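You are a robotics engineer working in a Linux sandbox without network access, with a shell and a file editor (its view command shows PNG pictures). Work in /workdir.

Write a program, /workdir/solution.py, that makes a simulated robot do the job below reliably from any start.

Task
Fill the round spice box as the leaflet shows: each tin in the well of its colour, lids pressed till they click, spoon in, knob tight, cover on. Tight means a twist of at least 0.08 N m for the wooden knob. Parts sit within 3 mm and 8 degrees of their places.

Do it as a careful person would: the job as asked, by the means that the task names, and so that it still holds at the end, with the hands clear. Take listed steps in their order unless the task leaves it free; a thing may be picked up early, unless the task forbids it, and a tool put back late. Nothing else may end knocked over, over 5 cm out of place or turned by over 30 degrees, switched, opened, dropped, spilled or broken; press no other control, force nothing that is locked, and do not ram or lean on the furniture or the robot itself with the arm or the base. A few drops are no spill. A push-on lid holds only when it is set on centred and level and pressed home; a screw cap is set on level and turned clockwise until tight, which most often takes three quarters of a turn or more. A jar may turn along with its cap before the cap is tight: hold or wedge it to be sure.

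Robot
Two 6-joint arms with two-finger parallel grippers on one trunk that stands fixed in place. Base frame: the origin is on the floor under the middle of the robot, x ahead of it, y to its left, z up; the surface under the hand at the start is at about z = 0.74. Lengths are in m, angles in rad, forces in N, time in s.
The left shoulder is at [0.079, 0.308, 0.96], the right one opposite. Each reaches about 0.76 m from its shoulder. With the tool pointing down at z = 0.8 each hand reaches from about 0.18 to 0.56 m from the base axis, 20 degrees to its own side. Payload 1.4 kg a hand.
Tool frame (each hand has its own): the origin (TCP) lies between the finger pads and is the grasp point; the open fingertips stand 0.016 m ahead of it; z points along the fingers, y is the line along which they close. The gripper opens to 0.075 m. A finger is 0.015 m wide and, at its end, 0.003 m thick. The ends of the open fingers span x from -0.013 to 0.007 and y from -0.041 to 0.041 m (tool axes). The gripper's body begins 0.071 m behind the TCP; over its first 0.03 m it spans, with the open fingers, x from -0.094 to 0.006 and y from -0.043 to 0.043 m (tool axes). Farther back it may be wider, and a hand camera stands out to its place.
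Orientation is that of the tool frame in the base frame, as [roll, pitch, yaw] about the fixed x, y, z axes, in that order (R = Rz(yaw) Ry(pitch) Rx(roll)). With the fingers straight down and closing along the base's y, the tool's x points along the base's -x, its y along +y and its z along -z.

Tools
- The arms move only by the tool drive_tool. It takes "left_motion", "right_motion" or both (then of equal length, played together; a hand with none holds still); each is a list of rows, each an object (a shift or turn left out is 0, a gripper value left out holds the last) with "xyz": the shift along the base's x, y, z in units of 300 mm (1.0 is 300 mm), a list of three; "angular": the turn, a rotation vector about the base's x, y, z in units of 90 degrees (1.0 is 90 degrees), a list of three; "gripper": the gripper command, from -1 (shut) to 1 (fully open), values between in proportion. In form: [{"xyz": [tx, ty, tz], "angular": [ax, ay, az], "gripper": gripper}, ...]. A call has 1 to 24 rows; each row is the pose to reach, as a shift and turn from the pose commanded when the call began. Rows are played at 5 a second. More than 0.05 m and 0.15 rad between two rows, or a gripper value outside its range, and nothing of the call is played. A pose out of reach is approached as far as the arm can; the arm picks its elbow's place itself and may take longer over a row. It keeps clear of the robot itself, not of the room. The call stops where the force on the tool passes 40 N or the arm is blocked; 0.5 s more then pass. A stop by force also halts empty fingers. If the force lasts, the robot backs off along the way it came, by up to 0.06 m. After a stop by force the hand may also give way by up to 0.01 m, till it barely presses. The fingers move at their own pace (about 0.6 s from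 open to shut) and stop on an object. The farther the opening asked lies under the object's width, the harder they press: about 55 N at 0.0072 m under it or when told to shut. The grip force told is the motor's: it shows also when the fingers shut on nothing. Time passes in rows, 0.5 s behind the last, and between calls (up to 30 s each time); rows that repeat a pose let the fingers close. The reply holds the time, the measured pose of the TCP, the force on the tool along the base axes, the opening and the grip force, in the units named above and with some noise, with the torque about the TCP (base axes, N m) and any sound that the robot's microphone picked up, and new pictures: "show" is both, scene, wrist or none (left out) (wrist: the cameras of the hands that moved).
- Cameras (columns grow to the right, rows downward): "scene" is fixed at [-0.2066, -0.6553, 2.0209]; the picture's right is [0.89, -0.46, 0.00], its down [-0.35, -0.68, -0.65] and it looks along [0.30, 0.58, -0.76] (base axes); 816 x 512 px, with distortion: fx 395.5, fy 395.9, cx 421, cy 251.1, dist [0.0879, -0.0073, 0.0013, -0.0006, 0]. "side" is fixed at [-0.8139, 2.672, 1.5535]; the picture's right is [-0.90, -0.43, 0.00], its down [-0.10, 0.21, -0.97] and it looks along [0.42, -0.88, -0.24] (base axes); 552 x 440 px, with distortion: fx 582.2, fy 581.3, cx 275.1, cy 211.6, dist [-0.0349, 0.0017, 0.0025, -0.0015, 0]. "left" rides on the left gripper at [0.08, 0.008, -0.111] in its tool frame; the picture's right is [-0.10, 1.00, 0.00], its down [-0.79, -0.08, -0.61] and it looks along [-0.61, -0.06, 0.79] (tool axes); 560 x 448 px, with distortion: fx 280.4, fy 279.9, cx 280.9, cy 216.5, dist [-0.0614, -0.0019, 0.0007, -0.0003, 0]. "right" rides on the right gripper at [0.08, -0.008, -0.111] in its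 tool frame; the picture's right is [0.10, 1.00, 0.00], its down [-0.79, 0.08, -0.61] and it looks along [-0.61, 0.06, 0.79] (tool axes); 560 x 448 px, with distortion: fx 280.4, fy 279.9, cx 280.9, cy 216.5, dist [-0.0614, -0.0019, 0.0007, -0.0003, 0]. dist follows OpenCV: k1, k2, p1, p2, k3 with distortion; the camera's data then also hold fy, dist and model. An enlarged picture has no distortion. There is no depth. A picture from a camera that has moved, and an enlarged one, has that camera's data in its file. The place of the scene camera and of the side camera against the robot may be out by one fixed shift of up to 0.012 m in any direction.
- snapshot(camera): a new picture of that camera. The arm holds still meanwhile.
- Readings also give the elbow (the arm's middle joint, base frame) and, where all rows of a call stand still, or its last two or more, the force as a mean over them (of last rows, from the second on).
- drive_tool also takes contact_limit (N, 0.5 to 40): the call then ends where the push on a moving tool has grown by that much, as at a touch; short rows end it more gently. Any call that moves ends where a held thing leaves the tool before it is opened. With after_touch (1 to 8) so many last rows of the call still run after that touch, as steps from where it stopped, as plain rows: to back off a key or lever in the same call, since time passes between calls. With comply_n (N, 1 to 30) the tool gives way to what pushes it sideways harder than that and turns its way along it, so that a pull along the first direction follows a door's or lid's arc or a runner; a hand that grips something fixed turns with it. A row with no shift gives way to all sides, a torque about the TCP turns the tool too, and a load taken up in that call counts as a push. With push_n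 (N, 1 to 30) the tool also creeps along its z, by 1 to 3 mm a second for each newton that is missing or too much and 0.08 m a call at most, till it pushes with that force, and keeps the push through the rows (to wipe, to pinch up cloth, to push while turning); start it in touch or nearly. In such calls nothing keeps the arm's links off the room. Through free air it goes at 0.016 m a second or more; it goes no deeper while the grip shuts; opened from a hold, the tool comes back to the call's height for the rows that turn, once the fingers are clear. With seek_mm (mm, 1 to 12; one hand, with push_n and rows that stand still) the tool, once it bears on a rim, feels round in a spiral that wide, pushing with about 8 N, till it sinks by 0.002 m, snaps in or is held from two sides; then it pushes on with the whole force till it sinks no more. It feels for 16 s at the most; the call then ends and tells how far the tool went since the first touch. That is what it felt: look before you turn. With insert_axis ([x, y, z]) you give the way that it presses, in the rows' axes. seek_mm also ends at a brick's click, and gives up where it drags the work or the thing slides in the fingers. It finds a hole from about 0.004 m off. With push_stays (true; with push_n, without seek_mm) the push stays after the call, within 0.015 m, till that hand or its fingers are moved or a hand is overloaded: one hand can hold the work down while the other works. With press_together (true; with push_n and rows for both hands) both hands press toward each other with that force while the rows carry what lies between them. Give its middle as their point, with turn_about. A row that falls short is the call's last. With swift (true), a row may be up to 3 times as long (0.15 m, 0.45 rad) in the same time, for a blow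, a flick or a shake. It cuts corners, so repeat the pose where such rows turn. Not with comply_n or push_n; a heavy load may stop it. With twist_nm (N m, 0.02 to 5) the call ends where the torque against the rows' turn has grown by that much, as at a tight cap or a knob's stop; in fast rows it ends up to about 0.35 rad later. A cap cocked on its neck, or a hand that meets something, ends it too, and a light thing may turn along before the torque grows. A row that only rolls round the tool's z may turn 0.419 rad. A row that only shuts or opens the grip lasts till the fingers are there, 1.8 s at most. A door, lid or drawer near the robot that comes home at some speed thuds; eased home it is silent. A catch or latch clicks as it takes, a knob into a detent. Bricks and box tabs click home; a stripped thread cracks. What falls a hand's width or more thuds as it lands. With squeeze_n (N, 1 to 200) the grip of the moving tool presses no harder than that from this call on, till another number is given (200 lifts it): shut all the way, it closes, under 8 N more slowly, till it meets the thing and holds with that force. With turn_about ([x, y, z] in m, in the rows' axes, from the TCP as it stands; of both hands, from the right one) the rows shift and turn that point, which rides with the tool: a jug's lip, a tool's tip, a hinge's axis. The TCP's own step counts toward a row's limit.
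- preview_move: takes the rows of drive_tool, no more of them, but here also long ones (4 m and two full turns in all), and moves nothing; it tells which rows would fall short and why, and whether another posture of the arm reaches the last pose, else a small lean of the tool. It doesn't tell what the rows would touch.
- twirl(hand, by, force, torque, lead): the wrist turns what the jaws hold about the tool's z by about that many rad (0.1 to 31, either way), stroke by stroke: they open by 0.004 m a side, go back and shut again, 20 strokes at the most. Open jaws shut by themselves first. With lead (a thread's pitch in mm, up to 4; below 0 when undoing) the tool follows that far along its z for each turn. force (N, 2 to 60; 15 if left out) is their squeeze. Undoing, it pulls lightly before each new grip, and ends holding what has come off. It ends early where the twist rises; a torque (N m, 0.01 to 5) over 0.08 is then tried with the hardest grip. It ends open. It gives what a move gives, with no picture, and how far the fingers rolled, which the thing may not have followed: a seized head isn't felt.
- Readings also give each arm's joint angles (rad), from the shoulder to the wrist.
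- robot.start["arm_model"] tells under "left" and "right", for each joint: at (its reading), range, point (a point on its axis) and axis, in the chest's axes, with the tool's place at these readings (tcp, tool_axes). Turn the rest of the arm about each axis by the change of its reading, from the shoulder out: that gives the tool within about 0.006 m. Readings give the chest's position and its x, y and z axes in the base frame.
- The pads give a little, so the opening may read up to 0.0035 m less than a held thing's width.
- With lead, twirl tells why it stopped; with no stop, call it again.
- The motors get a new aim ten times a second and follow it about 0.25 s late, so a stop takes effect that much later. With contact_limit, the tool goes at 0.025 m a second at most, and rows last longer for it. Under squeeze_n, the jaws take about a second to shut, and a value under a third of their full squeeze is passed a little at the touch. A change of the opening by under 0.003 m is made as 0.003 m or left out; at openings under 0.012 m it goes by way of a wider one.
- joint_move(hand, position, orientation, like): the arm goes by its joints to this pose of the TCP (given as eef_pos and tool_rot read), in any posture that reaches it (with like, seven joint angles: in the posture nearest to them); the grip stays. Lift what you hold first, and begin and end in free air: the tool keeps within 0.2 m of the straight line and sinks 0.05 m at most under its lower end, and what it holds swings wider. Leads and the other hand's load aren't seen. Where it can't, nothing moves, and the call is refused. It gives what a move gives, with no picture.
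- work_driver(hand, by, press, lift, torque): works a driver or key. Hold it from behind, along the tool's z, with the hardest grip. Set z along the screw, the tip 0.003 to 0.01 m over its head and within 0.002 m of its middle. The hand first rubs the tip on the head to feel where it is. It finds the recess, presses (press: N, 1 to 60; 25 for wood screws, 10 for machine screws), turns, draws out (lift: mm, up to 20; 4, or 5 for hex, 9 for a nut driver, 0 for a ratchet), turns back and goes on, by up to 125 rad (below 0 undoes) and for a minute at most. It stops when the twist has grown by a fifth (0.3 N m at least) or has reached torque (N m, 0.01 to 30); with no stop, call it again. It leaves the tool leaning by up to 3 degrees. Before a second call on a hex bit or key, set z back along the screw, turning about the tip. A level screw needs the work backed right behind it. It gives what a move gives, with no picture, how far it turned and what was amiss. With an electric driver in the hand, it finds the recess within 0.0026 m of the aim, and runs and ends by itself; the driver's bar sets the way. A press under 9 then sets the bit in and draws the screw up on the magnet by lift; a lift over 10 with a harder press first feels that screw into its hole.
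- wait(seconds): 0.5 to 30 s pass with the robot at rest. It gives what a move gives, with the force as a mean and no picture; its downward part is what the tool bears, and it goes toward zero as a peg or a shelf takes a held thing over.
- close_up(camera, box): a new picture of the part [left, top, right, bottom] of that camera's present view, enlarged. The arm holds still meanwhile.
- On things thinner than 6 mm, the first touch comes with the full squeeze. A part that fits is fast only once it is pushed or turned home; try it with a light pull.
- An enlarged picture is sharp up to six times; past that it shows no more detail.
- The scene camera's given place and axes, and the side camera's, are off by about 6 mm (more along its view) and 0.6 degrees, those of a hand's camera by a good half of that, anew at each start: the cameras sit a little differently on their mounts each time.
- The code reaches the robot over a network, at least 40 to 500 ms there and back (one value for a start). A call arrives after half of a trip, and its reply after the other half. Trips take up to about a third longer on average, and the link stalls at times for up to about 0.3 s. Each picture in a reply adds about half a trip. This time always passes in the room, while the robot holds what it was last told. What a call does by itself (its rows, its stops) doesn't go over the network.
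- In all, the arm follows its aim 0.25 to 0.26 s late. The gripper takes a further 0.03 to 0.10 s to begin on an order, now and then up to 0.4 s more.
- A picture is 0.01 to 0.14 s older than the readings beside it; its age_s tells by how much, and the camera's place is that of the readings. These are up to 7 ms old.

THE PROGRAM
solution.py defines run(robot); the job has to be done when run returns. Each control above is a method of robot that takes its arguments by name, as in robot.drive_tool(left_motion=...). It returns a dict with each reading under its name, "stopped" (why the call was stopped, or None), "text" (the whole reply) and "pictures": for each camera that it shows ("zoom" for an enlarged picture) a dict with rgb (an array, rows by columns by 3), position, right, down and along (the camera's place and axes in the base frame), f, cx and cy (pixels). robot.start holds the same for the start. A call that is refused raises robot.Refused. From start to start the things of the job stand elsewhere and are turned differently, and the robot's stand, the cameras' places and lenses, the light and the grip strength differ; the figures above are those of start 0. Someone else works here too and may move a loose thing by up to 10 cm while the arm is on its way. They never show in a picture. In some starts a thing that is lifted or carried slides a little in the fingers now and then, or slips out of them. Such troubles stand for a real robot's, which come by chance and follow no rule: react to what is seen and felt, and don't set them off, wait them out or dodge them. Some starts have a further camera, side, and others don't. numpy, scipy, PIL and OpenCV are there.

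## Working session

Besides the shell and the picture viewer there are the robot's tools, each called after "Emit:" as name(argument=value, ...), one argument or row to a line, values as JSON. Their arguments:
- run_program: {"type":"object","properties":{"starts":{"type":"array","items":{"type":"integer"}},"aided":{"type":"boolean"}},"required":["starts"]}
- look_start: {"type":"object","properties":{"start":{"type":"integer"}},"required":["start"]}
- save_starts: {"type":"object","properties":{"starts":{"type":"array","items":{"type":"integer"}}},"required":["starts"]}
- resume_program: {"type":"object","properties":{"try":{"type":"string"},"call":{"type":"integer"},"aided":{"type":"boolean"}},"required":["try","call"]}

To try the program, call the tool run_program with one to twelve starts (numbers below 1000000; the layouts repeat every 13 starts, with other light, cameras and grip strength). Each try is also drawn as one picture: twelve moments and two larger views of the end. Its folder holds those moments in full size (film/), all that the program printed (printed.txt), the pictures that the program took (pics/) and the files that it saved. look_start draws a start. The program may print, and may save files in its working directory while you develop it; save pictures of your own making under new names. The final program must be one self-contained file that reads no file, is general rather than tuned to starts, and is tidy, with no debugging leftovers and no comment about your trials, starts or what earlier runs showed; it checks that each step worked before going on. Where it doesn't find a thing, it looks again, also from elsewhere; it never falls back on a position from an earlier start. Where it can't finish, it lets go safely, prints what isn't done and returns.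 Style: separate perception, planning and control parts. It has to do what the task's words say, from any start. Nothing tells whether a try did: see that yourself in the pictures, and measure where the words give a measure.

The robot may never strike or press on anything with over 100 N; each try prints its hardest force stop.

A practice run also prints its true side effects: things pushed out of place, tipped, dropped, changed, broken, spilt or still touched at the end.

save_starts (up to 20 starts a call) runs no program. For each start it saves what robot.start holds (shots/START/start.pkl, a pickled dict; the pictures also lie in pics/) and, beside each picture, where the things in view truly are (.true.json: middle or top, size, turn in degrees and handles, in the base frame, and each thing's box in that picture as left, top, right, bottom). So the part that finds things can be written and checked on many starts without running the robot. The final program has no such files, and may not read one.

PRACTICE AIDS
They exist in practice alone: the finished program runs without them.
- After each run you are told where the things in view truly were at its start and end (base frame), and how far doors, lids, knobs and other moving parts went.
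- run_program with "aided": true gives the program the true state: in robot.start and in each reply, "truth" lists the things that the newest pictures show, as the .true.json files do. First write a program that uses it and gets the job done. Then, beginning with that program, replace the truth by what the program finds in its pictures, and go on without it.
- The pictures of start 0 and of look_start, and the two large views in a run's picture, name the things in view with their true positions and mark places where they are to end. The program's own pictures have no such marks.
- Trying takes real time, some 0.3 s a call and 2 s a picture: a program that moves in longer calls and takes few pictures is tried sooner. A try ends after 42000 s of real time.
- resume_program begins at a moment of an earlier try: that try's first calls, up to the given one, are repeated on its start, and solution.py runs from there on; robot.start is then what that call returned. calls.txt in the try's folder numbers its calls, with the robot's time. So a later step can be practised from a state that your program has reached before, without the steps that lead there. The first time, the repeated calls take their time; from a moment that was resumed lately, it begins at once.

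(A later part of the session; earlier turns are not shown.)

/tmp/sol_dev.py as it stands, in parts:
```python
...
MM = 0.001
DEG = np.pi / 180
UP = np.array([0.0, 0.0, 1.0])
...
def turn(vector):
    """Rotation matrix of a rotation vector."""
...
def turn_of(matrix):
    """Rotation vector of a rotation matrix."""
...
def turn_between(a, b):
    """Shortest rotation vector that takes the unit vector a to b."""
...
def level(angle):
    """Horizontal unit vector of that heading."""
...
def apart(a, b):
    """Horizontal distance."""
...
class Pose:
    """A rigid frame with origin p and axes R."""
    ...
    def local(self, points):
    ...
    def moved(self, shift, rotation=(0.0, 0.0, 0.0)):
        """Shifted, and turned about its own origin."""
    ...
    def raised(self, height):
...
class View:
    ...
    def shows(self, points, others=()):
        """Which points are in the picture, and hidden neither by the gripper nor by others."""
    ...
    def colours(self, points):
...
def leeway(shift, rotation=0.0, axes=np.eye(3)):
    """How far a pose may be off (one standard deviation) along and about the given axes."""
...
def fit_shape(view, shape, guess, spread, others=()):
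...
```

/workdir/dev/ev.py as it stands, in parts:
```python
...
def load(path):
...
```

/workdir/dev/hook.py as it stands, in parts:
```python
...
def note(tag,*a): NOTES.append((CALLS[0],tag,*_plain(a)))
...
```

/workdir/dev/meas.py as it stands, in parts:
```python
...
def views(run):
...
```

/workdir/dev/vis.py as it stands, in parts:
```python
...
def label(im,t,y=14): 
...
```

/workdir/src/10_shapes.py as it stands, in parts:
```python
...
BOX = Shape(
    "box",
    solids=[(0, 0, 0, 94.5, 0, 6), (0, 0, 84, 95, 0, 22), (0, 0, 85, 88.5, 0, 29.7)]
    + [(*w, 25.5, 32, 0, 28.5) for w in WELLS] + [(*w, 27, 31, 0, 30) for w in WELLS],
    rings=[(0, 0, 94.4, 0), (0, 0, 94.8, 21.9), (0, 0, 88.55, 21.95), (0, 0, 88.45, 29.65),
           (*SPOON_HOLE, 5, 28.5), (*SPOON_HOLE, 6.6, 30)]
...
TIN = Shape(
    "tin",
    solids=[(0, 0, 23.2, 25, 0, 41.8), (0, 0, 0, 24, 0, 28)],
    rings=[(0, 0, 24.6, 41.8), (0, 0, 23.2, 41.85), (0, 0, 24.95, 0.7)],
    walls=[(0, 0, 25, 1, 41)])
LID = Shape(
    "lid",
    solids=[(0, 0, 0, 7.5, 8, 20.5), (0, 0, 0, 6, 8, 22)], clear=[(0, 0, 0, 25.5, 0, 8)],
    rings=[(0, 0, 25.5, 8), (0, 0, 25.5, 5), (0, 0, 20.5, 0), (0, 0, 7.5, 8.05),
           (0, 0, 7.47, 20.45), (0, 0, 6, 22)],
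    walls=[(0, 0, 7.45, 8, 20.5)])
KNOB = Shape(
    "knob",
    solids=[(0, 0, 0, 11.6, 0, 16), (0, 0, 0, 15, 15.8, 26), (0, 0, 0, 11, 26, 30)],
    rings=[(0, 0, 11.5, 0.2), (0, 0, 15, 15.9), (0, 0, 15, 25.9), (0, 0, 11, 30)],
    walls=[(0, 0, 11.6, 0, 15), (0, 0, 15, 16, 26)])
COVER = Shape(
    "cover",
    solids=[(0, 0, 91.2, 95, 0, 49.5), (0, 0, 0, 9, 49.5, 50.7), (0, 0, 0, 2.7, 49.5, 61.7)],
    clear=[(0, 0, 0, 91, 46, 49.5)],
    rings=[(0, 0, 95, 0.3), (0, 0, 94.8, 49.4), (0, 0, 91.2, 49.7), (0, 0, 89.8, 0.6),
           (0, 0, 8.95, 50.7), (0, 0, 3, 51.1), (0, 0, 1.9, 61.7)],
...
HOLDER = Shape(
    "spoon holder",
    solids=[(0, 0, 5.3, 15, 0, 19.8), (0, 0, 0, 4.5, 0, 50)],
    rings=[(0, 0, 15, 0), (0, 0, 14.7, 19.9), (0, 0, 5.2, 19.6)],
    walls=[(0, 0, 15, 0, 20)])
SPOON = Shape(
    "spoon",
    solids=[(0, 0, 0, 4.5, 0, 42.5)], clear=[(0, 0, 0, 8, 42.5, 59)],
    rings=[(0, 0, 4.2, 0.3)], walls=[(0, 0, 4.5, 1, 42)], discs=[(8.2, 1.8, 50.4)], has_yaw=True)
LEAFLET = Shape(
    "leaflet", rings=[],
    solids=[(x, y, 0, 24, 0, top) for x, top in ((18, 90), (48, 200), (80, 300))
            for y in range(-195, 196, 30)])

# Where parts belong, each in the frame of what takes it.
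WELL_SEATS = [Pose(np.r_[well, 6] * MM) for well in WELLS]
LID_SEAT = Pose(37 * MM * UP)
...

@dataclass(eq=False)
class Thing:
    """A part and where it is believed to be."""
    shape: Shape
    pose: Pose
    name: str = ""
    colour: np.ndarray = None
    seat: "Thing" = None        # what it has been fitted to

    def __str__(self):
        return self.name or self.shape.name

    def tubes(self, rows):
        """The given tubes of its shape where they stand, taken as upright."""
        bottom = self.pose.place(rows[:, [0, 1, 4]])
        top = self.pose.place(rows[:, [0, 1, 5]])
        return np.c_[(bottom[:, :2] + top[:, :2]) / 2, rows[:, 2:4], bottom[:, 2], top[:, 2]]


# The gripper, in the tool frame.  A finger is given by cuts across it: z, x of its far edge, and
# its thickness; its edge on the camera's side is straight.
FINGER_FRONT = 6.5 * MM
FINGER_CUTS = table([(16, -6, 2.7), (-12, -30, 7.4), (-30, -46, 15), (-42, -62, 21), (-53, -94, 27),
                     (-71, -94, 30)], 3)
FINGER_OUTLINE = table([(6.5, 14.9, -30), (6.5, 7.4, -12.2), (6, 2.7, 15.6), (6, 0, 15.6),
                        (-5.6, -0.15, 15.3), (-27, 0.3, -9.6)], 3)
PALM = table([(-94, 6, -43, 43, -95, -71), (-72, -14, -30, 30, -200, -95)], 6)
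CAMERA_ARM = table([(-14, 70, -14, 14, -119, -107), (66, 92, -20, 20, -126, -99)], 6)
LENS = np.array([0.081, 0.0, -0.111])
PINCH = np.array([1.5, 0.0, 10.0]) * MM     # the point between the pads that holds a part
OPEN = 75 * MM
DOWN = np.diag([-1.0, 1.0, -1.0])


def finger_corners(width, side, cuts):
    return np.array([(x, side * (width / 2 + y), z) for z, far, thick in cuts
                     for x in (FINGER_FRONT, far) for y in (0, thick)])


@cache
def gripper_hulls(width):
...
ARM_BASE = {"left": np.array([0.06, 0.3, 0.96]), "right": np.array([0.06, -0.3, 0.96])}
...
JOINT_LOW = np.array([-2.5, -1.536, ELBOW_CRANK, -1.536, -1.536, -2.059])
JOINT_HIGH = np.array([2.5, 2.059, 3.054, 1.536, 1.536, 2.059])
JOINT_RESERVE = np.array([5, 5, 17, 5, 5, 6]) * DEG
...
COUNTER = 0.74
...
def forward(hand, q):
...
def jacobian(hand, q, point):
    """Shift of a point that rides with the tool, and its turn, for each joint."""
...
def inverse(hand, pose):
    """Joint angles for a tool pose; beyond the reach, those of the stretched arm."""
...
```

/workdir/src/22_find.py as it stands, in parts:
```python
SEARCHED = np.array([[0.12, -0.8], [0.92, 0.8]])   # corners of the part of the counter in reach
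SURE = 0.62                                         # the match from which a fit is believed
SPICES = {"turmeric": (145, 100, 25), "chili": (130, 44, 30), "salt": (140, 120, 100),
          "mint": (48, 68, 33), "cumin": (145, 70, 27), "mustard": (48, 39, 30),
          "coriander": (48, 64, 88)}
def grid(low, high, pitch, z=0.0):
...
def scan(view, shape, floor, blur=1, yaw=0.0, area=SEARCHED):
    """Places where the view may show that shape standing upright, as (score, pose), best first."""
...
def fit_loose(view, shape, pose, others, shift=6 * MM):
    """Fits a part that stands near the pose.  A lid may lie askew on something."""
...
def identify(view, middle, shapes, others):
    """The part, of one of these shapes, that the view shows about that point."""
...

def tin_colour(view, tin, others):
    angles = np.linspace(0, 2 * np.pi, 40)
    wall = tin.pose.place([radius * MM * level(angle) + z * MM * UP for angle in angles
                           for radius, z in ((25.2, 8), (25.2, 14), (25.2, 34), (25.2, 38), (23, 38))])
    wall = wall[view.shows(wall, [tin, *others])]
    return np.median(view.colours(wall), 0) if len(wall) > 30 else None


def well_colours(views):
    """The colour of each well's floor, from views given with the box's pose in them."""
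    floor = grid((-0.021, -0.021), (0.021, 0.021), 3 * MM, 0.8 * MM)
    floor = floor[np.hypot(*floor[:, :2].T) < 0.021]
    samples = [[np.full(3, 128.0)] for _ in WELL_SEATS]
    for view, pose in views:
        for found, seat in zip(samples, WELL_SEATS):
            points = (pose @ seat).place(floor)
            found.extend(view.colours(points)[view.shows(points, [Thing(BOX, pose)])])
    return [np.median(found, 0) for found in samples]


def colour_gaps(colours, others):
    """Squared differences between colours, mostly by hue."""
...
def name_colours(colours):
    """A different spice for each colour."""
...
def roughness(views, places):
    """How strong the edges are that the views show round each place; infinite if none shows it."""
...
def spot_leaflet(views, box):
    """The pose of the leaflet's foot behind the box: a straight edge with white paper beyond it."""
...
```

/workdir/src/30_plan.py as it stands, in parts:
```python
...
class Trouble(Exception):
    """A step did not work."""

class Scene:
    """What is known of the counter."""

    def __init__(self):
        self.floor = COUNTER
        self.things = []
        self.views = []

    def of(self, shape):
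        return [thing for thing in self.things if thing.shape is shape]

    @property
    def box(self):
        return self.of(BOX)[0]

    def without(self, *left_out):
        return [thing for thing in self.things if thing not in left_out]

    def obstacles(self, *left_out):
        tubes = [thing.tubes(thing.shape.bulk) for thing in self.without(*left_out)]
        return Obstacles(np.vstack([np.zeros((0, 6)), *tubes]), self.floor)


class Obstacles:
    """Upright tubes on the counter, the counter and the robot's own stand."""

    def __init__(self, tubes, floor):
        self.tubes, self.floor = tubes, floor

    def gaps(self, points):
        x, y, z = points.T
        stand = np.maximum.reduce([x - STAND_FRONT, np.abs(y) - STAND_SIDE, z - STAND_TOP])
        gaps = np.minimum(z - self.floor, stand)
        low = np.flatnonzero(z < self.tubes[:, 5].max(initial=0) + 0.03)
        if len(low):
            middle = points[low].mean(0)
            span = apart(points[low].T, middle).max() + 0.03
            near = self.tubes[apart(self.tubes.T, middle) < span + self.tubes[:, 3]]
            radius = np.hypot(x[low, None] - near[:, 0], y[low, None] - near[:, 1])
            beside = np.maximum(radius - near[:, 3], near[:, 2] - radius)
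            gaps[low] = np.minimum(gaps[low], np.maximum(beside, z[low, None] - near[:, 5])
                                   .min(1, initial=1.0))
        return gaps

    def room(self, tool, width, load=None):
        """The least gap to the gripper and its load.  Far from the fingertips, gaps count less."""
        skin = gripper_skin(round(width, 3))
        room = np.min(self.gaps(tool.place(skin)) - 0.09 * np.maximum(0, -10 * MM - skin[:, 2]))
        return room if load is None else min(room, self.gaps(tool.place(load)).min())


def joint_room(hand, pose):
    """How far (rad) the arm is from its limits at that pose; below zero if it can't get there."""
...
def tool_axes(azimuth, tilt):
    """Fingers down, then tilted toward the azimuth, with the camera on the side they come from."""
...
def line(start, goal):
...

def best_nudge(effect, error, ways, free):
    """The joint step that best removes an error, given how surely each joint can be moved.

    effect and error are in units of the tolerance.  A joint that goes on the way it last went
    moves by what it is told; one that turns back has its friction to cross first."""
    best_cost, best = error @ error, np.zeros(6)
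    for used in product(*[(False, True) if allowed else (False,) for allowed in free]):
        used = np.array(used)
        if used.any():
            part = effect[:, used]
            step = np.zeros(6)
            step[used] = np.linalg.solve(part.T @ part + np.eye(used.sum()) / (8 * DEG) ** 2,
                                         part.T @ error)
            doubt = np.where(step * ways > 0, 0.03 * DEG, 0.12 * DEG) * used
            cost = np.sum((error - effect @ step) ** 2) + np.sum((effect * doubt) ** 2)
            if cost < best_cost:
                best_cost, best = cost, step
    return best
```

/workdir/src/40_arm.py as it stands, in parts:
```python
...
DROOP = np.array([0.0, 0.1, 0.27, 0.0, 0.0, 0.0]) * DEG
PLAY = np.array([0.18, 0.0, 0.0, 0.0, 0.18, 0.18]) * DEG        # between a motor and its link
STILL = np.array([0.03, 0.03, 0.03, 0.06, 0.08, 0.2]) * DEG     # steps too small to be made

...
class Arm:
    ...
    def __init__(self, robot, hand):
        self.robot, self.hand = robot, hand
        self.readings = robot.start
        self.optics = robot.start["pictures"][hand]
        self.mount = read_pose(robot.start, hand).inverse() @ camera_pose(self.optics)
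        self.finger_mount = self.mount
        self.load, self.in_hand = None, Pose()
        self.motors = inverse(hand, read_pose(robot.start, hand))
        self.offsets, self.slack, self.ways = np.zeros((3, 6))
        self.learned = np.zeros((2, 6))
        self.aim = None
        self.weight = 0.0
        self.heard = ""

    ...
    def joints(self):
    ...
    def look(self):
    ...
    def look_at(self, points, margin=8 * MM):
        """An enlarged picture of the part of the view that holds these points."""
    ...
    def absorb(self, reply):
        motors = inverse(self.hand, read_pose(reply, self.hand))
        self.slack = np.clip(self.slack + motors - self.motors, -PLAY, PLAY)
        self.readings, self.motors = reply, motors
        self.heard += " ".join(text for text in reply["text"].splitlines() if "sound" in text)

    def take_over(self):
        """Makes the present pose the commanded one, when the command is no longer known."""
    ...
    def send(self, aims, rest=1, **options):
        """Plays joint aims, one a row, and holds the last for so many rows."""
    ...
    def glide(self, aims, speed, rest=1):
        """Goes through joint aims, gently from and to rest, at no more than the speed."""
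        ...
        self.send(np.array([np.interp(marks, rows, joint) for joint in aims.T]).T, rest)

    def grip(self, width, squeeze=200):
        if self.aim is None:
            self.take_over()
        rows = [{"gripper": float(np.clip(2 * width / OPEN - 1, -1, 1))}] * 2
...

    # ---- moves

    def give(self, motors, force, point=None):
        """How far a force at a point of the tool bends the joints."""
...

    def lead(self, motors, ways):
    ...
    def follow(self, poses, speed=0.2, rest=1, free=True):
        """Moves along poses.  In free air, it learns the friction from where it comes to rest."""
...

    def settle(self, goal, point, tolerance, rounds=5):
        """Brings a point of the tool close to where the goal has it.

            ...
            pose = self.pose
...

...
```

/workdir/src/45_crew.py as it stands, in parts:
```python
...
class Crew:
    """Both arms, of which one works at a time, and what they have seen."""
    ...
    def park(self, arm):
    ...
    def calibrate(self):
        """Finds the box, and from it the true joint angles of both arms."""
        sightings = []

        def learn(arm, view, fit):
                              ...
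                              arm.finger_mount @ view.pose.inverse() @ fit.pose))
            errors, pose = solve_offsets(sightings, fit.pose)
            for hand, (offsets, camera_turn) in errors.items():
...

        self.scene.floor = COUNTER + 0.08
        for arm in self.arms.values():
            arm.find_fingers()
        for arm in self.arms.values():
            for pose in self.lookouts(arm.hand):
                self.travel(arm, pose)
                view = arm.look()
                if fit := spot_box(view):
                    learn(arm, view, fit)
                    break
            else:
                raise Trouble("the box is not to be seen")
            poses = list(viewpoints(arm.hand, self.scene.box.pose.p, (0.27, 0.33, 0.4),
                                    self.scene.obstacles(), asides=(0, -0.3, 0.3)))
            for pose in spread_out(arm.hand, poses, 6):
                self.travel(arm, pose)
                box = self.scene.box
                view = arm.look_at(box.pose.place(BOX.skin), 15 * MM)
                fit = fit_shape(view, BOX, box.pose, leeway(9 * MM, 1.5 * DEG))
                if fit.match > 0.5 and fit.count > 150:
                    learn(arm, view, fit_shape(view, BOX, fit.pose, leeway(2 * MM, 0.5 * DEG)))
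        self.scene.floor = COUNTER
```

View /workdir/v/a.png

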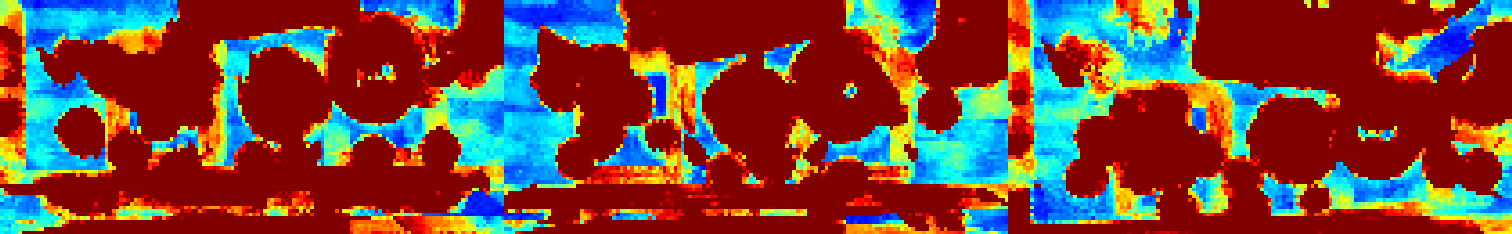

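```bash
cd /workdir && python - <<'E'
s=open('src/22_find.py').read()
a=s.index("def tin_colour"); b=s.index("def well_colours")
s=s[:a]+'''def tin_colour(view, tin, others):
    """The colour of a tin's wall near the rim, above its label."""
    wall = tin.pose.place([radius * MM * level(angle) + z * MM * UP for radius in (23, 25.2)
                           for z in (35, 37, 39) for angle in np.linspace(0, 2 * np.pi, 40)])
    wall = wall[view.shows(wall, [tin, *others])]
    return np.median(view.colours(wall), 0) if len(wall) > 30 else None


'''+s[b:]
s=s.replace('"turmeric": (145, 100, 25), "chili": (130, 44, 30), "salt": (140, 120, 100)','"turmeric": (150, 100, 22), "chili": (130, 42, 28), "salt": (150, 128, 108)').replace('"cumin": (145, 70, 27), "mustard": (48, 39, 30)','"cumin": (145, 66, 20), "mustard": (48, 39, 30)')
open('src/22_find.py','w').write(s)
E
sed -i 's/^for run in (.012_start2.*$/for run in ():/; $d' /tmp/t13.py; python /tmp/t13.py
python - <<'E'
s=open('/workdir/src/30_plan.py').read()
a=s.index("class Scene:"); b=s.index("class Obstacles")
s=s[:a]+'''class Scene:
    """What is known of the counter."""

    def __init__(self):
        self.floor = COUNTER
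        self.things = []
        self.views = []     # wide pictures of the counter
        self.vacated = []   # places where parts stood level

    def of(self, shape):
        return [thing for thing in self.things if thing.shape is shape]

    def loose(self, shape):
        return [thing for thing in self.of(shape) if thing.seat is None]

    @property
    def box(self):
        return self.of(BOX)[0]

    def without(self, *left_out):
        return [thing for thing in self.things if thing not in left_out]

    def obstacles(self, *left_out):
        tubes = [thing.tubes(thing.shape.bulk) for thing in self.without(*left_out)]
        return Obstacles(np.vstack([np.zeros((0, 6)), *tubes]), self.floor)

    def explains(self, shape, pose):
        """Whether a known thing is where that shape is thought to be seen."""
        return any(apart(pose.p, thing.pose.p) < max(thing.shape.radius + shape.radius - 0.02, 0.02)
                   for thing in self.without(*self.of(LEAFLET)))

    def enter(self, found):
        """Adds a part that was seen.  If all of its kind are known, one of them was moved there."""
        known = self.loose(found.shape)
        if any(apart(found.pose.p, thing.pose.p) < 0.03 for thing in self.of(found.shape)):
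            return
        if found.shape is LID or len(self.of(found.shape)) < PARTS[found.shape]:
            self.things.append(found)
        elif found.shape is TIN and known:
            gaps = colour_gaps([found.colour], [tin.colour for tin in known])[0]
            known[gaps.argmin()].pose = found.pose
        elif known:
            known[0].pose = found.pose
        self.name_tins()

    def name_tins(self):
        if tins := self.of(TIN):
            for tin, name in zip(tins, name_colours([tin.colour for tin in tins])):
                tin.name = name

    def move(self, thing, pose):
        """Gives a thing a new pose; what is fitted to it goes along."""
        for part in self.things:
            if part.seat is thing:
                self.move(part, pose @ thing.pose.inverse() @ part.pose)
        thing.pose = pose

    def free_spots(self, thing):
        """Flat places where a part can be put down for a new grip, each with how rough it looks."""
        centre = self.box.pose.p[:2]
        places = grid(centre - (0.18, 0.55), centre + (0.2, 0.55), 0.02, COUNTER + 3 * MM)
        rough = np.r_[roughness(self.views, places), np.full(len(self.vacated), 0.04)]
        places = np.vstack([places, *self.vacated])
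        tubes = self.obstacles(thing).tubes
        gaps = (apart(places.T[:, :, None], tubes.T) - tubes[:, 3]).min(1)
        keep = (gaps > 0.042) & (rough < 0.16)
        return places[keep], rough[keep]


'''+s[b:]
a=s.index("def best_nudge")
s=s[:a]+'''@dataclass
class Hold:
    """How a kind of part is gripped and fitted."""
    height: float       # of the pinch over the part's foot
    width: float        # across the pinch
    squeeze: float
    weight: float
    depth: float        # how far the part goes into its seat
    yaws: np.ndarray    # the turns about its axis that it may be gripped at


ANY_YAW = np.arange(0, 360, 10) * DEG
HOLDS = {TIN: Hold(34 * MM, 50 * MM, 35, 0.6, 24 * MM, ANY_YAW),
         LID: Hold(17.5 * MM, 15 * MM, 200, 0.2, 5 * MM, ANY_YAW),
         SPOON: Hold(52 * MM, 16 * MM, 25, 0.0, 24 * MM, np.array([90, 270]) * DEG),
         KNOB: Hold(22 * MM, 30 * MM, 200, 0.1, 11 * MM, ANY_YAW),
         COVER: Hold(73 * MM, 30 * MM, 200, 3.0, 8 * MM, ANY_YAW)}
REACHING, RELEASING = 16 * MM, 7 * MM   # how much wider than a part the fingers open
TILTS = np.array([15, 8, 22, 0, 28, -10, 34, -20, -30, 40, 46, 51, 55]) * DEG
FITTING_TILT = 35 * DEG                 # beyond it, the camera sees a seat too flatly


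def pinched(shape, tilt):
    """The pose in the tool frame of a part that is held with that tilt."""
    R = tool_axes(0, tilt).T
    return Pose(PINCH - R @ (HOLDS[shape].height * UP), R)


def best_tool(hand, pose, in_hand, yaws, obstacles, width, near=None):
    """The best tool pose that holds a part at that pose, up to a yaw, and its merit."""
    best_merit, best = -np.inf, None
    for yaw in yaws:
        tool = pose @ Pose(R=turn(yaw * UP)) @ in_hand.inverse()
        reach = min(joint_room(hand, tool), joint_room(hand, tool.raised(0.04)) + 3 * DEG)
        if reach < 0:
            continue
        merit = 0.4 * min(reach / DEG, 12) - 0.03 * np.abs(inverse(hand, tool)[4:]).sum() / DEG
        if near is not None:
            merit -= 0.1 * np.linalg.norm(turn_of(tool.R @ near.R.T)) / DEG
        if merit + 9 > best_merit:
            room = obstacles.room(tool.raised(6 * MM), width) / MM
            merit += min(room, 9) - 2 * max(0, 4 - room)
            if room > 1 and merit > best_merit:
                best_merit, best = merit, tool
    return best_merit, best


def plan_grip(scene, thing, seat):
    """The hand and tilt to take a part with, and the spot to regrip it at if no grip suits both
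    where it is and its seat."""
    hold, obstacles = HOLDS[thing.shape], scene.obstacles(thing)
    obstacles.floor = min(obstacles.floor, thing.pose.p[2])

    def merits(pose, grips, play):
        rated = {(hand, tilt): best_tool(hand, pose, pinched(thing.shape, tilt), hold.yaws, obstacles,
                                         hold.width + play)[0] for hand, tilt in grips}
        return {grip: merit for grip, merit in rated.items() if merit > -np.inf}

    def best_of(first, second):
        return max(((first[grip] + second[grip] - 0.008 * (grip[1] / DEG - 13) ** 2, grip)
                    for grip in first if grip in second), default=(-np.inf, None))

    taking = merits(thing.pose, product(ARM_BASE, TILTS), REACHING)
    fitting = merits(seat, product(ARM_BASE, TILTS[TILTS < FITTING_TILT]), RELEASING)
    if not taking or not fitting:
        raise Trouble(f"the {thing} or its seat is out of reach")
    if grip := best_of(taking, fitting)[1]:
        return *grip, None
    places, rough = scene.free_spots(thing)
    costs = 60 * rough + 8 * (apart(places.T, thing.pose.p) + apart(places.T, seat.p))
    options = []
    for k in np.argsort(costs):
        spot = Pose(places[k], turn(thing.pose.yaw * UP))
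        merit, grip = best_of(taking, merits(spot, taking, REACHING))
        onward = best_of(merits(spot, fitting, REACHING), fitting)[0] if grip else -np.inf
        if onward > -np.inf:
            options.append((merit + onward - costs[k], (*grip, spot)))
        if len(options) == 6:
            break
    if not options:
        raise Trouble(f"no spot to regrip the {thing} at")
    return max(options, key=lambda option: option[0])[1]


def best_steps(effect, error, doubts):
    """The joint steps that best remove an error, given how unsure each joint's steps are.

    effect and error are in units of the tolerance."""
    best_cost, best = error @ error, np.zeros(6)
    for used in product(*[(False, True) if np.isfinite(doubt) else (False,) for doubt in doubts]):
        used = np.array(used)
        if used.any():
            part, step = effect[:, used], np.zeros(6)
            step[used] = np.linalg.solve(part.T @ part + np.eye(used.sum()) / (4 * DEG) ** 2,
                                         part.T @ error)
            cost = (np.sum((error - effect @ step) ** 2) + np.sum((part * doubts[used]) ** 2)
                    + np.sum((0.2 * effect * step) ** 2))
            if cost < best_cost:
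                best_cost, best = cost, step
    return best
'''
open('/workdir/src/30_plan.py','w').write(s)
s=open('/workdir/src/10_shapes.py').read()
s=s.replace('''
# Where parts belong''','''PARTS = {COVER: 1, TIN: 7, HOLDER: 1, KNOB: 1, LID: 7}    # what is to be found, large things first

# Where parts belong''')
open('/workdir/src/10_shapes.py','w').write(s)

s=open('/workdir/src/40_arm.py').read()
a=s.index("    def settle(")
s=s[:a]+'''    def correct(self, goal, point, tolerance):
        """One small correction toward a goal, for a point of the tool.

        tolerance: sideways, in height, in lean and in yaw.  Tells whether none was needed."""
        pose, weights = self.pose, 1 / np.array(tolerance)[[0, 0, 1, 2, 2, 3]]
        error = weights * np.r_[goal.place(point) - pose.place(point), turn_of(goal.R @ pose.R.T)]
        note("correct", self.hand, error / weights / np.repeat([MM, DEG], 3))  #D
        effect = weights[:, None] * jacobian(self.hand, self.joints, pose.place(point))
        free = np.minimum(self.motors - JOINT_LOW, JOINT_HIGH - self.motors) > JOINT_RESERVE / 2
        step = best_steps(effect, error, np.where(free, JOG_DOUBT, np.inf))
        if error @ error < 1 or not step.any():
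            return True
        self.jog(step * min(1, 1.5 * DEG / np.abs(step[:5]).max(initial=1e-6)))
        return False

    def settle(self, goal, point, tolerance, rounds=4):
        for _ in range(rounds):
            if self.correct(goal, point, tolerance):
                break

    def jog(self, step):
        """Small steps of the joints.  A steady pull would make them jump, so each gets a jerk."""
        ways = np.sign(step)
        travel = np.abs(step + (ways != 0) * (ways * PLAY - self.slack))
        side = (ways > 0).astype(int), np.arange(6)
        before, rest = self.motors, self.resting_aim()
        jerk = ways * (self.jerks[side] + travel / JOG_GAIN)
        self.send([rest, rest + jerk, rest + ways * travel], swift=True)
        short = travel - ways * (self.motors - before)
        note("jog", self.hand, ways * travel / DEG, (self.motors - before) / DEG, jerk / DEG)  #D
        self.jerks[side] += np.clip(0.5 * short / JOG_GAIN, -0.3 * DEG, 0.3 * DEG) * (ways != 0)
        self.ways = np.zeros(6)

    def resting_aim(self):
        return self.motors - DROOP + self.give(self.motors, self.weight * UP)

    def relax(self):
        """Takes all strain out of the joints."""
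        if self.aim is None:
            self.take_over()
        self.glide([self.resting_aim()], 0.1)
        self.ways = np.zeros(6)

    def dip(self, drop):
        """Lowers the tool by the shoulder alone, which is a surer way than by several joints."""
        step = drop / -jacobian(self.hand, self.joints, self.pose.p)[2, 1]
        self.follow([self.pose, forward(self.hand, self.joints + step * np.eye(6)[1])], 0.03, free=False)

    def press(self, force, point):
        """Bears down on a point of the tool from where it stands."""
        push = self.give(self.motors, -force * UP, self.pose.place(point))
        self.glide([self.resting_aim() + push], 0.06, rest=2)
        self.ways = np.zeros(6)
'''
s=s.replace('''STILL = np''','''JOG_START = np.array([0.66, 2.1, 1.32, 1.0, 1.05, 1.0]) * DEG   # the least jerk that moves a joint
JOG_GAIN = np.array([0.3, 0.64, 0.55, 0.37, 0.39, 0.4])         # its step for a further jerk
JOG_DOUBT = np.array([0.1, 0.1, 0.22, 0.1, 0.12, 0.12]) * DEG
STILL = np''')
s=s.replace('''        self.learned = np.zeros((2, 6))
''','''        self.learned = np.zeros((2, 6))
        self.jerks = np.array([JOG_START, JOG_START])
''')
s=s.replace('''        self.weight = 0.0
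''','')
s=s.replace('''    @property
    def width(self):''','''    @property
    def weight(self):
        return 0.0 if self.load is None else HOLDS[self.load.shape].weight

    @property
    def width(self):''')
s=s.replace('''        self.heard += " ".join(text for text in reply["text"].splitlines() if "sound" in text)
''','''        self.heard += reply["text"]
''')
open('/workdir/src/40_arm.py','w').write(s)

s=open('/workdir/src/45_crew.py').read()
s=s.replace("        sightings = []\n","        sightings, views = [], []\n")
s=s.replace('''            errors, pose = solve''','''            views.append((view, fit.pose))
            errors, pose = solve''')
s=s.replace('''        self.scene.floor = COUNTER
''','''        self.scene.floor = COUNTER
        return name_colours(well_colours(views))

    def discover(self, arm, view, shapes=tuple(PARTS), area=SEARCHED):
        """Looks closer at whatever in the view seems to be a part that isn't known yet."""
        scene, tried = self.scene, []
        for shape in shapes:
            large = shape is COVER
            for score, pose in scan(view, shape, COUNTER + 3 * MM, 2 if large else 1, area=area):
                middle = pose.place(shape.height / 2 * UP)
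                if (score < (0.33 if large else 0.42) or scene.explains(shape, pose)
                        or any(apart(middle, point) < 0.012 for point in tried)
                        or not view.shows(pose.place([shape.height * UP]), scene.things)[0]):
                    continue
                tried.append(middle)
                close = arm.look_at(pose.place(shape.skin), 15 * MM)
                found = identify(close, middle, [COVER] if large else list(PARTS)[1:], scene.things)
                note("discover", close, shape, score, pose, found)  #D
                if found is not None:
                    scene.enter(found)

    def search(self, done, near=None):
        """Looks the counter over from one lookout after another, until done() holds."""
        lookouts = [(arm, pose) for arm in self.arms.values() if arm.load is None
                    for pose in self.lookouts(arm.hand)]
        if near is None:
            lookouts.sort(key=lambda item: item[0] in self.parked)
        else:
            lookouts.sort(key=lambda item: apart(item[1].place((-0.06, 0, 0)), near))
        for shift in (np.zeros(3), np.array([0.02, 0.03, -0.05])):
            for arm, pose in lookouts:
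                if done():
                    return True
                if joint_room(arm.hand, pose.moved(shift)) > 0:
                    arm.open(OPEN)
                    self.travel(arm, pose.moved(shift))
                    self.scene.views.append(arm.look())
                    note("look", self.scene.views[-1], arm.hand)  #D
                    self.discover(arm, self.scene.views[-1])
        return done()

    def survey(self):
        scene = self.scene
        self.search(lambda: len(scene.views) >= 10 and
                    all(len(scene.of(shape)) >= count for shape, count in PARTS.items()))
        scene.of(LEAFLET)[0].pose = spot_leaflet(scene.views, scene.box.pose)
        note("scene", scene.things)  #D

    def inspect(self, arm, thing):
        """Measures a loose thing from close by, and sees what is round it."""
        scene, place = self.scene, thing.pose.p
        view = arm.look_at(thing.pose.place(thing.shape.skin), 45 * MM)
        fit = fit_loose(view, thing.shape, thing.pose, scene.without(thing))
        note("inspect", view, thing, fit)  #D
        if fit.match < SURE:
            scene.things.remove(thing)
            self.discover(arm, arm.look(), area=place[:2] + [[-0.16], [0.16]])
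            raise Trouble(f"the {thing} is not where it was")
        scene.move(thing, fit.pose)
        for other in scene.without(thing):
            if other.shape in (TIN, LID) and other.seat is None and apart(other.pose.p, place) < 0.07:
                beside = fit_loose(view, other.shape, other.pose, scene.without(other))
                if beside.match > SURE and beside.count > 60:
                    other.pose = beside.pose
        self.discover(arm, view, (TIN, KNOB, LID), place[:2] + [[-0.08], [0.08]])
''')
open('/workdir/src/45_crew.py','w').write(s)
s=open('/workdir/src/40_arm.py').read()
s=s.replace('''    # ---- moves
''','''    def open(self, width):
        if abs(width - self.width) > 3 * MM:
            self.grip(width)

    # ---- moves
''')
open('/workdir/src/40_arm.py','w').write(s)
E
cat > src/50_job.py <<'E'

class Job:
    """The steps of the job."""

    def __init__(self, robot):
        self.crew = Crew(robot)
        self.scene = self.crew.scene
        self.wells = []

    # ---- taking and putting down

    def find(self, shape, name=None):
        """A loose part of that kind; it is searched for if none is known."""
        def known():
            return [part for part in self.scene.loose(shape) if name in (None, part.name)
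                    and (shape is not TIN or len(self.scene.of(TIN)) == PARTS[TIN])]

        if not self.crew.search(known):
            raise Trouble(f"no {name or shape.name} is to be seen")
        return min(known(), key=lambda part: apart(part.pose.p, self.scene.box.pose.p))

    def fetch(self, thing, seat):
        """Takes a part with a grip that suits its seat.  Returns the arm that holds it."""
        for _ in range(3):
            hand, tilt, spot = plan_grip(self.scene, thing, seat)
            note("plan", thing, hand, tilt / DEG, spot)  #D
            arm = self.crew.arms[hand]
            self.pick(arm, thing, pinched(thing.shape, tilt))
            if spot is None:
                return arm
            self.set_down(arm, spot)
        raise Trouble(f"no grip on the {thing} suits its seat")

    def tool_for(self, arm, thing, pose, in_hand, play, near=None):
        hold, obstacles = HOLDS[thing.shape], self.scene.obstacles(thing)
        obstacles.floor = min(obstacles.floor, pose.p[2])
        tool = best_tool(arm.hand, pose, in_hand, hold.yaws, obstacles, hold.width + play, near)[1]
        if tool is None:
            raise Trouble(f"no room for the {arm.hand} hand with the {thing}")
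        return tool

    def pick(self, arm, thing, in_hand):
        hold = HOLDS[thing.shape]
        arm.open(hold.width + REACHING)
        grasp = self.tool_for(arm, thing, thing.pose, in_hand, REACHING)
        for _ in range(3):
            planned = grasp
            self.crew.travel(arm, grasp.raised(max(64 * MM - hold.height, 28 * MM)))
            self.crew.inspect(arm, thing)
            grasp = self.tool_for(arm, thing, thing.pose, in_hand, REACHING, planned)
            if np.linalg.norm(turn_of(grasp.R @ planned.R.T)) < 20 * DEG:
                break
        above = grasp.raised(thing.shape.height - hold.height + 16 * MM)
        arm.follow(line(arm.pose, above) + line(above, grasp)[1:], 0.06)
        arm.settle(grasp, PINCH, (2 * MM, 2 * MM, 2.5 * DEG, 10 * DEG))
        arm.grip(0, hold.squeeze)
        note("gripped", arm.hand, arm.width, arm.pose, thing)  #D
        if abs(arm.width - hold.width + 1.5 * MM) > 3.5 * MM:
            arm.grip(hold.width + REACHING)
            arm.move(above, 0.06)
            raise Trouble(f"the fingers did not close on the {thing}")
        if thing.pose.lean < 2 * DEG and thing.shape in (TIN, LID):
            self.scene.vacated.append(thing.pose.p)
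        arm.load, arm.in_hand = thing, arm.pose.inverse() @ thing.pose
        arm.in_hand.p[1] -= arm.in_hand.place(hold.height * UP)[1]
        self.scene.things.remove(thing)
        arm.move(arm.pose.raised(25 * MM), 0.06)

    def release(self, arm, play):
        thing = arm.load
        arm.relax()
        thing.pose, arm.load = arm.pose @ arm.in_hand, None
        self.scene.things.append(thing)
        arm.grip(HOLDS[thing.shape].width + play)
        arm.move(arm.pose.raised(25 * MM), 0.06)

    def set_down(self, arm, spot):
        thing = arm.load
        tool = self.tool_for(arm, thing, spot, arm.in_hand, REACHING)
        self.crew.travel(arm, tool.raised(18 * MM))
        arm.move(tool.raised(-11 * MM), 0.03, free=False)
        self.release(arm, REACHING)

    # ---- fitting

    def sight(self, arm, base, seat, first):
        """Measures the held part and what takes it.  Returns the seat's pose."""
        thing, scene = arm.load, self.scene
        thing.pose = arm.pose @ arm.in_hand
        skin = thing.pose.place(thing.shape.skin)
        view = arm.look_at(np.vstack([skin, (base.pose @ seat).place(thing.shape.skin)]), 12 * MM)
        if first:
            loose = leeway(np.array([2, 0.7, 2]) * MM, np.array([0.7, 4, 1]) * DEG, arm.pose.R)
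            held = fit_shape(view, thing.shape, thing.pose, loose, scene.things)
            held = fit_shape(view, thing.shape, held.pose, loose / 3, scene.things)
            note("held", view, thing, held)  #D
            if held.match < 0.5:
                raise Trouble(f"the {thing} is not seen in the hand")
            thing.pose, arm.in_hand = held.pose, arm.pose.inverse() @ held.pose
        others = [thing, *scene.without(base)]
        fit = fit_shape(view, base.shape, base.pose,
                        leeway(4 * MM, DEG) if first else leeway(1.2 * MM, 0.3 * DEG), others)
        note("base", view, base, fit, others)  #D
        if fit.match < 0.45:
            raise Trouble(f"the {base} is not seen under the hand")
        scene.move(base, fit.pose)
        return fit.pose @ seat

    def line_up(self, arm, base, seat):
        """Brings the held part just over its seat, and into the seat's mouth."""
        thing, hold = arm.load, HOLDS[arm.load.shape]
        tool = self.tool_for(arm, thing, base.pose @ seat, arm.in_hand, RELEASING)
        self.crew.travel(arm, tool.raised(hold.depth + 22 * MM), 0.2)

        def tool_over(pose, height):
            held = arm.pose @ arm.in_hand
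            return (Pose(pose.place(height * UP), turn(turn_between(held.axis, pose.axis)) @ held.R)
                    @ arm.in_hand.inverse())

        pose = self.sight(arm, base, seat, True)
        arm.move(tool_over(pose, hold.depth + 5 * MM), 0.04)
        for _ in range(8):
            pose = self.sight(arm, base, seat, False)
            foot = arm.pose.place(arm.in_hand.p)
            swing = jacobian(arm.hand, arm.joints, foot)[:3, 1]
            gap = np.clip(pose.local(foot)[2] - hold.depth, 1.5 * MM, 5 * MM)
            goal = tool_over(pose, hold.depth).moved(swing / swing[2] * (gap + 1.5 * MM) - 1.5 * MM * UP)
            if arm.correct(goal, arm.in_hand.p, (0.6 * MM, 2 * MM, 1.3 * DEG, 8 * DEG)):
                break
        arm.dip(gap + min(hold.depth - MM, 6 * MM))
        note("dipped", pose.local(arm.pose.place(arm.in_hand.p)) / MM)  #D
        return tool_over(pose, 0), pose

    def put_tin(self, name):
        box, seat = self.scene.box, WELL_SEATS[self.wells.index(name)]
        tin = self.find(TIN, name)
        arm = self.fetch(tin, box.pose @ seat)
        tool, pose = self.line_up(arm, box, seat)
        arm.move(tool.raised(-2 * MM), 0.04, free=False)
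        note("lowered", pose.local(arm.pose.place(arm.in_hand.p)) / MM)  #D
        self.release(arm, RELEASING)
        tin.pose, tin.seat = pose, box
        return tin

    def put_lid(self, tin):
        lid = self.find(LID)
        arm = self.fetch(lid, tin.pose @ LID_SEAT)
        tool, pose = self.line_up(arm, tin, LID_SEAT)
        arm.heard = ""
        for force in (8, 16, 24, 32):
            arm.press(force, arm.in_hand.p)
            note("pressed", force, pose.local(arm.pose.place(arm.in_hand.p)) / MM, "click" in arm.heard, arm.readings[f"{arm.hand}_contact_force"])  #D
            if "click" in arm.heard:
                break
        self.release(arm, RELEASING)
        lid.pose, lid.seat = pose, tin
E
cat > dev/x_job.py <<'E'
def experiment(robot):
    job=Job(robot); job.wells=job.crew.calibrate(); job.crew.survey()
    print({s.name:len(job.scene.of(s)) for s in PARTS}, CALLS[0])
    tins=[job.put_tin(job.wells[k]) for k in (0,1,2)]
    for t in tins: job.put_lid(t)
    for a in job.crew.arms.values(): job.crew.park(a)
E
python dev/build.py dev/x_job.py
```

```text
chili 17 [141.   30.   18.5] own max 0.24, margin min 0.09
coriander 20 [46.   64.75 95.5 ] own max 0.11, margin min 0.02
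mustard 30 [40.  34.5 25. ] own max 0.09, margin min 0.02
mint 33 [41. 72. 30.] own max 0.14, margin min 0.23
turmeric 27 [170. 111.   6.] own max 0.12, margin min 0.12
salt 21 [169.  149.5 127. ] own max 0.05, margin min 0.08
cumin 16 [148.75  65.75  10.  ] own max 0.10, margin min 0.04
1639 lines
```

Emit:
run_program(
  starts=[0],
)

```text
start 0: the program ran to its end; ended at 230 s after 146 calls; force stops 0; side effects: none; picture: runs/013_start0/film.png
truly, at the start (base frame, m): round spice box middle [0.454, -0.008, 0.755], turned -90.0 degrees; turmeric tin middle [0.458, 0.417, 0.765], turned -90.0 degrees; chili tin middle [0.293, 0.616, 0.761], turned -34.0 degrees; salt tin middle [0.438, 0.545, 0.761], turned 90.0 degrees; mint tin middle [0.264, -0.064, 0.761], turned -48.0 degrees; cumin tin middle [0.636, 0.578, 0.761], turned 43.0 degrees; mustard tin middle [0.458, 0.335, 0.765], turned -90.0 degrees; coriander tin middle [0.63, 0.299, 0.761], turned 61.0 degrees; spice spoon middle [0.439, -0.38, 0.777], turned -90.0 degrees; glazed box cover middle [0.479, -0.245, 0.779], turned -90.0 degrees; clear lid middle [0.557, 0.422, 0.755], turned -6.0 degrees; clear lid middle [0.381, 0.143, 0.751], turned 83.0 degrees; clear lid middle [0.381, 0.252, 0.755], turned 54.0 degrees; clear lid middle [0.539, 0.273, 0.755], turned 6.0 degrees; clear lid middle [0.286, 0.241, 0.755], turned -2.0 degrees; clear lid middle [0.37, -0.532, 0.751], turned 69.0 degrees
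truly, at the end (base frame, m): round spice box middle [0.454, -0.008, 0.755], turned -90.0 degrees; turmeric tin middle [0.454, -0.008, 0.767], turned -148.0 degrees; chili tin middle [0.293, 0.616, 0.761], turned -34.0 degrees; salt tin middle [0.438, 0.545, 0.761], turned 90.0 degrees; mint tin middle [0.504, 0.02, 0.767], turned 0.0 degrees; cumin tin middle [0.636, 0.578, 0.761], turned 43.0 degrees; mustard tin middle [0.458, 0.335, 0.765], turned -90.0 degrees; coriander tin middle [0.63, 0.299, 0.761], turned 61.0 degrees; spice spoon middle [0.439, -0.38, 0.777], turned -90.0 degrees; glazed box cover middle [0.479, -0.245, 0.779], turned -90.0 degrees; clear lid middle [0.557, 0.422, 0.755], turned -6.0 degrees; clear lid middle [0.381, 0.143, 0.751], turned 83.0 degrees; clear lid middle [0.381, 0.252, 0.755], turned 54.0 degrees; clear lid middle [0.539, 0.273, 0.755], turned 6.0 degrees; clear lid middle [0.286, 0.241, 0.755], turned -2.0 degrees; clear lid middle [0.37, -0.532, 0.751], turned 69.0 degrees
{'cover': 1, 'tin': 7, 'spoon holder': 1, 'knob': 1, 'lid': 7} 85
Traceback (most recent call last):
  File "solution.py", line 1636, in run
    try: _run(_Rec(robot))
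         ~~~~^^^^^^^^^^^^^
  File "solution.py", line 1601, in experiment
    tins=[job.put_tin(job.wells[k]) for k in (0,1,2)]
          ~~~~~~~~~~~^^^^^^^^^^^^^^
  File "solution.py", line 1577, in put_tin
    arm = self.fetch(tin, box.pose @ seat)
  File "solution.py", line 1468, in fetch
    self.pick(arm, thing, pinched(thing.shape, tilt))
    ~~~~~~~~~^^^^^^^^^^^^^^^^^^^^^^^^^^^^^^^^^^^^^^^^
  File "solution.py", line 1488, in pick
    self.crew.travel(arm, grasp.raised(max(64 * MM - hold.height, 28 * MM)))
    ~~~~~~~~~~~~~~~~^^^^^^^^^^^^^^^^^^^^^^^^^^^^^^^^^^^^^^^^^^^^^^^^^^^^^^^^
  File "solution.py", line 1324, in travel
    self.go(arm, goal, speed)
    ~~~~~~~^^^^^^^^^^^^^^^^^^
  File "solution.py", line 1328, in go
    arm.follow(route(arm.hand, arm.pose, goal, self.scene.obstacles(arm.load), arm.width, load),
               ~~~~~^^^^^^^^^^^^^^^^^^^^^^^^^^^^^^^^^^^^^^^^^^^^^^^^^^^^^^^^^^^^^^^^^^^^^^^^^^^
  File "solution.py", line 917, in route
    raise Trouble(f"no clear way for the {hand} arm")
<run_path>.Trouble: no clear way for the left arm

calls 146 real s 308 cpu 52
```

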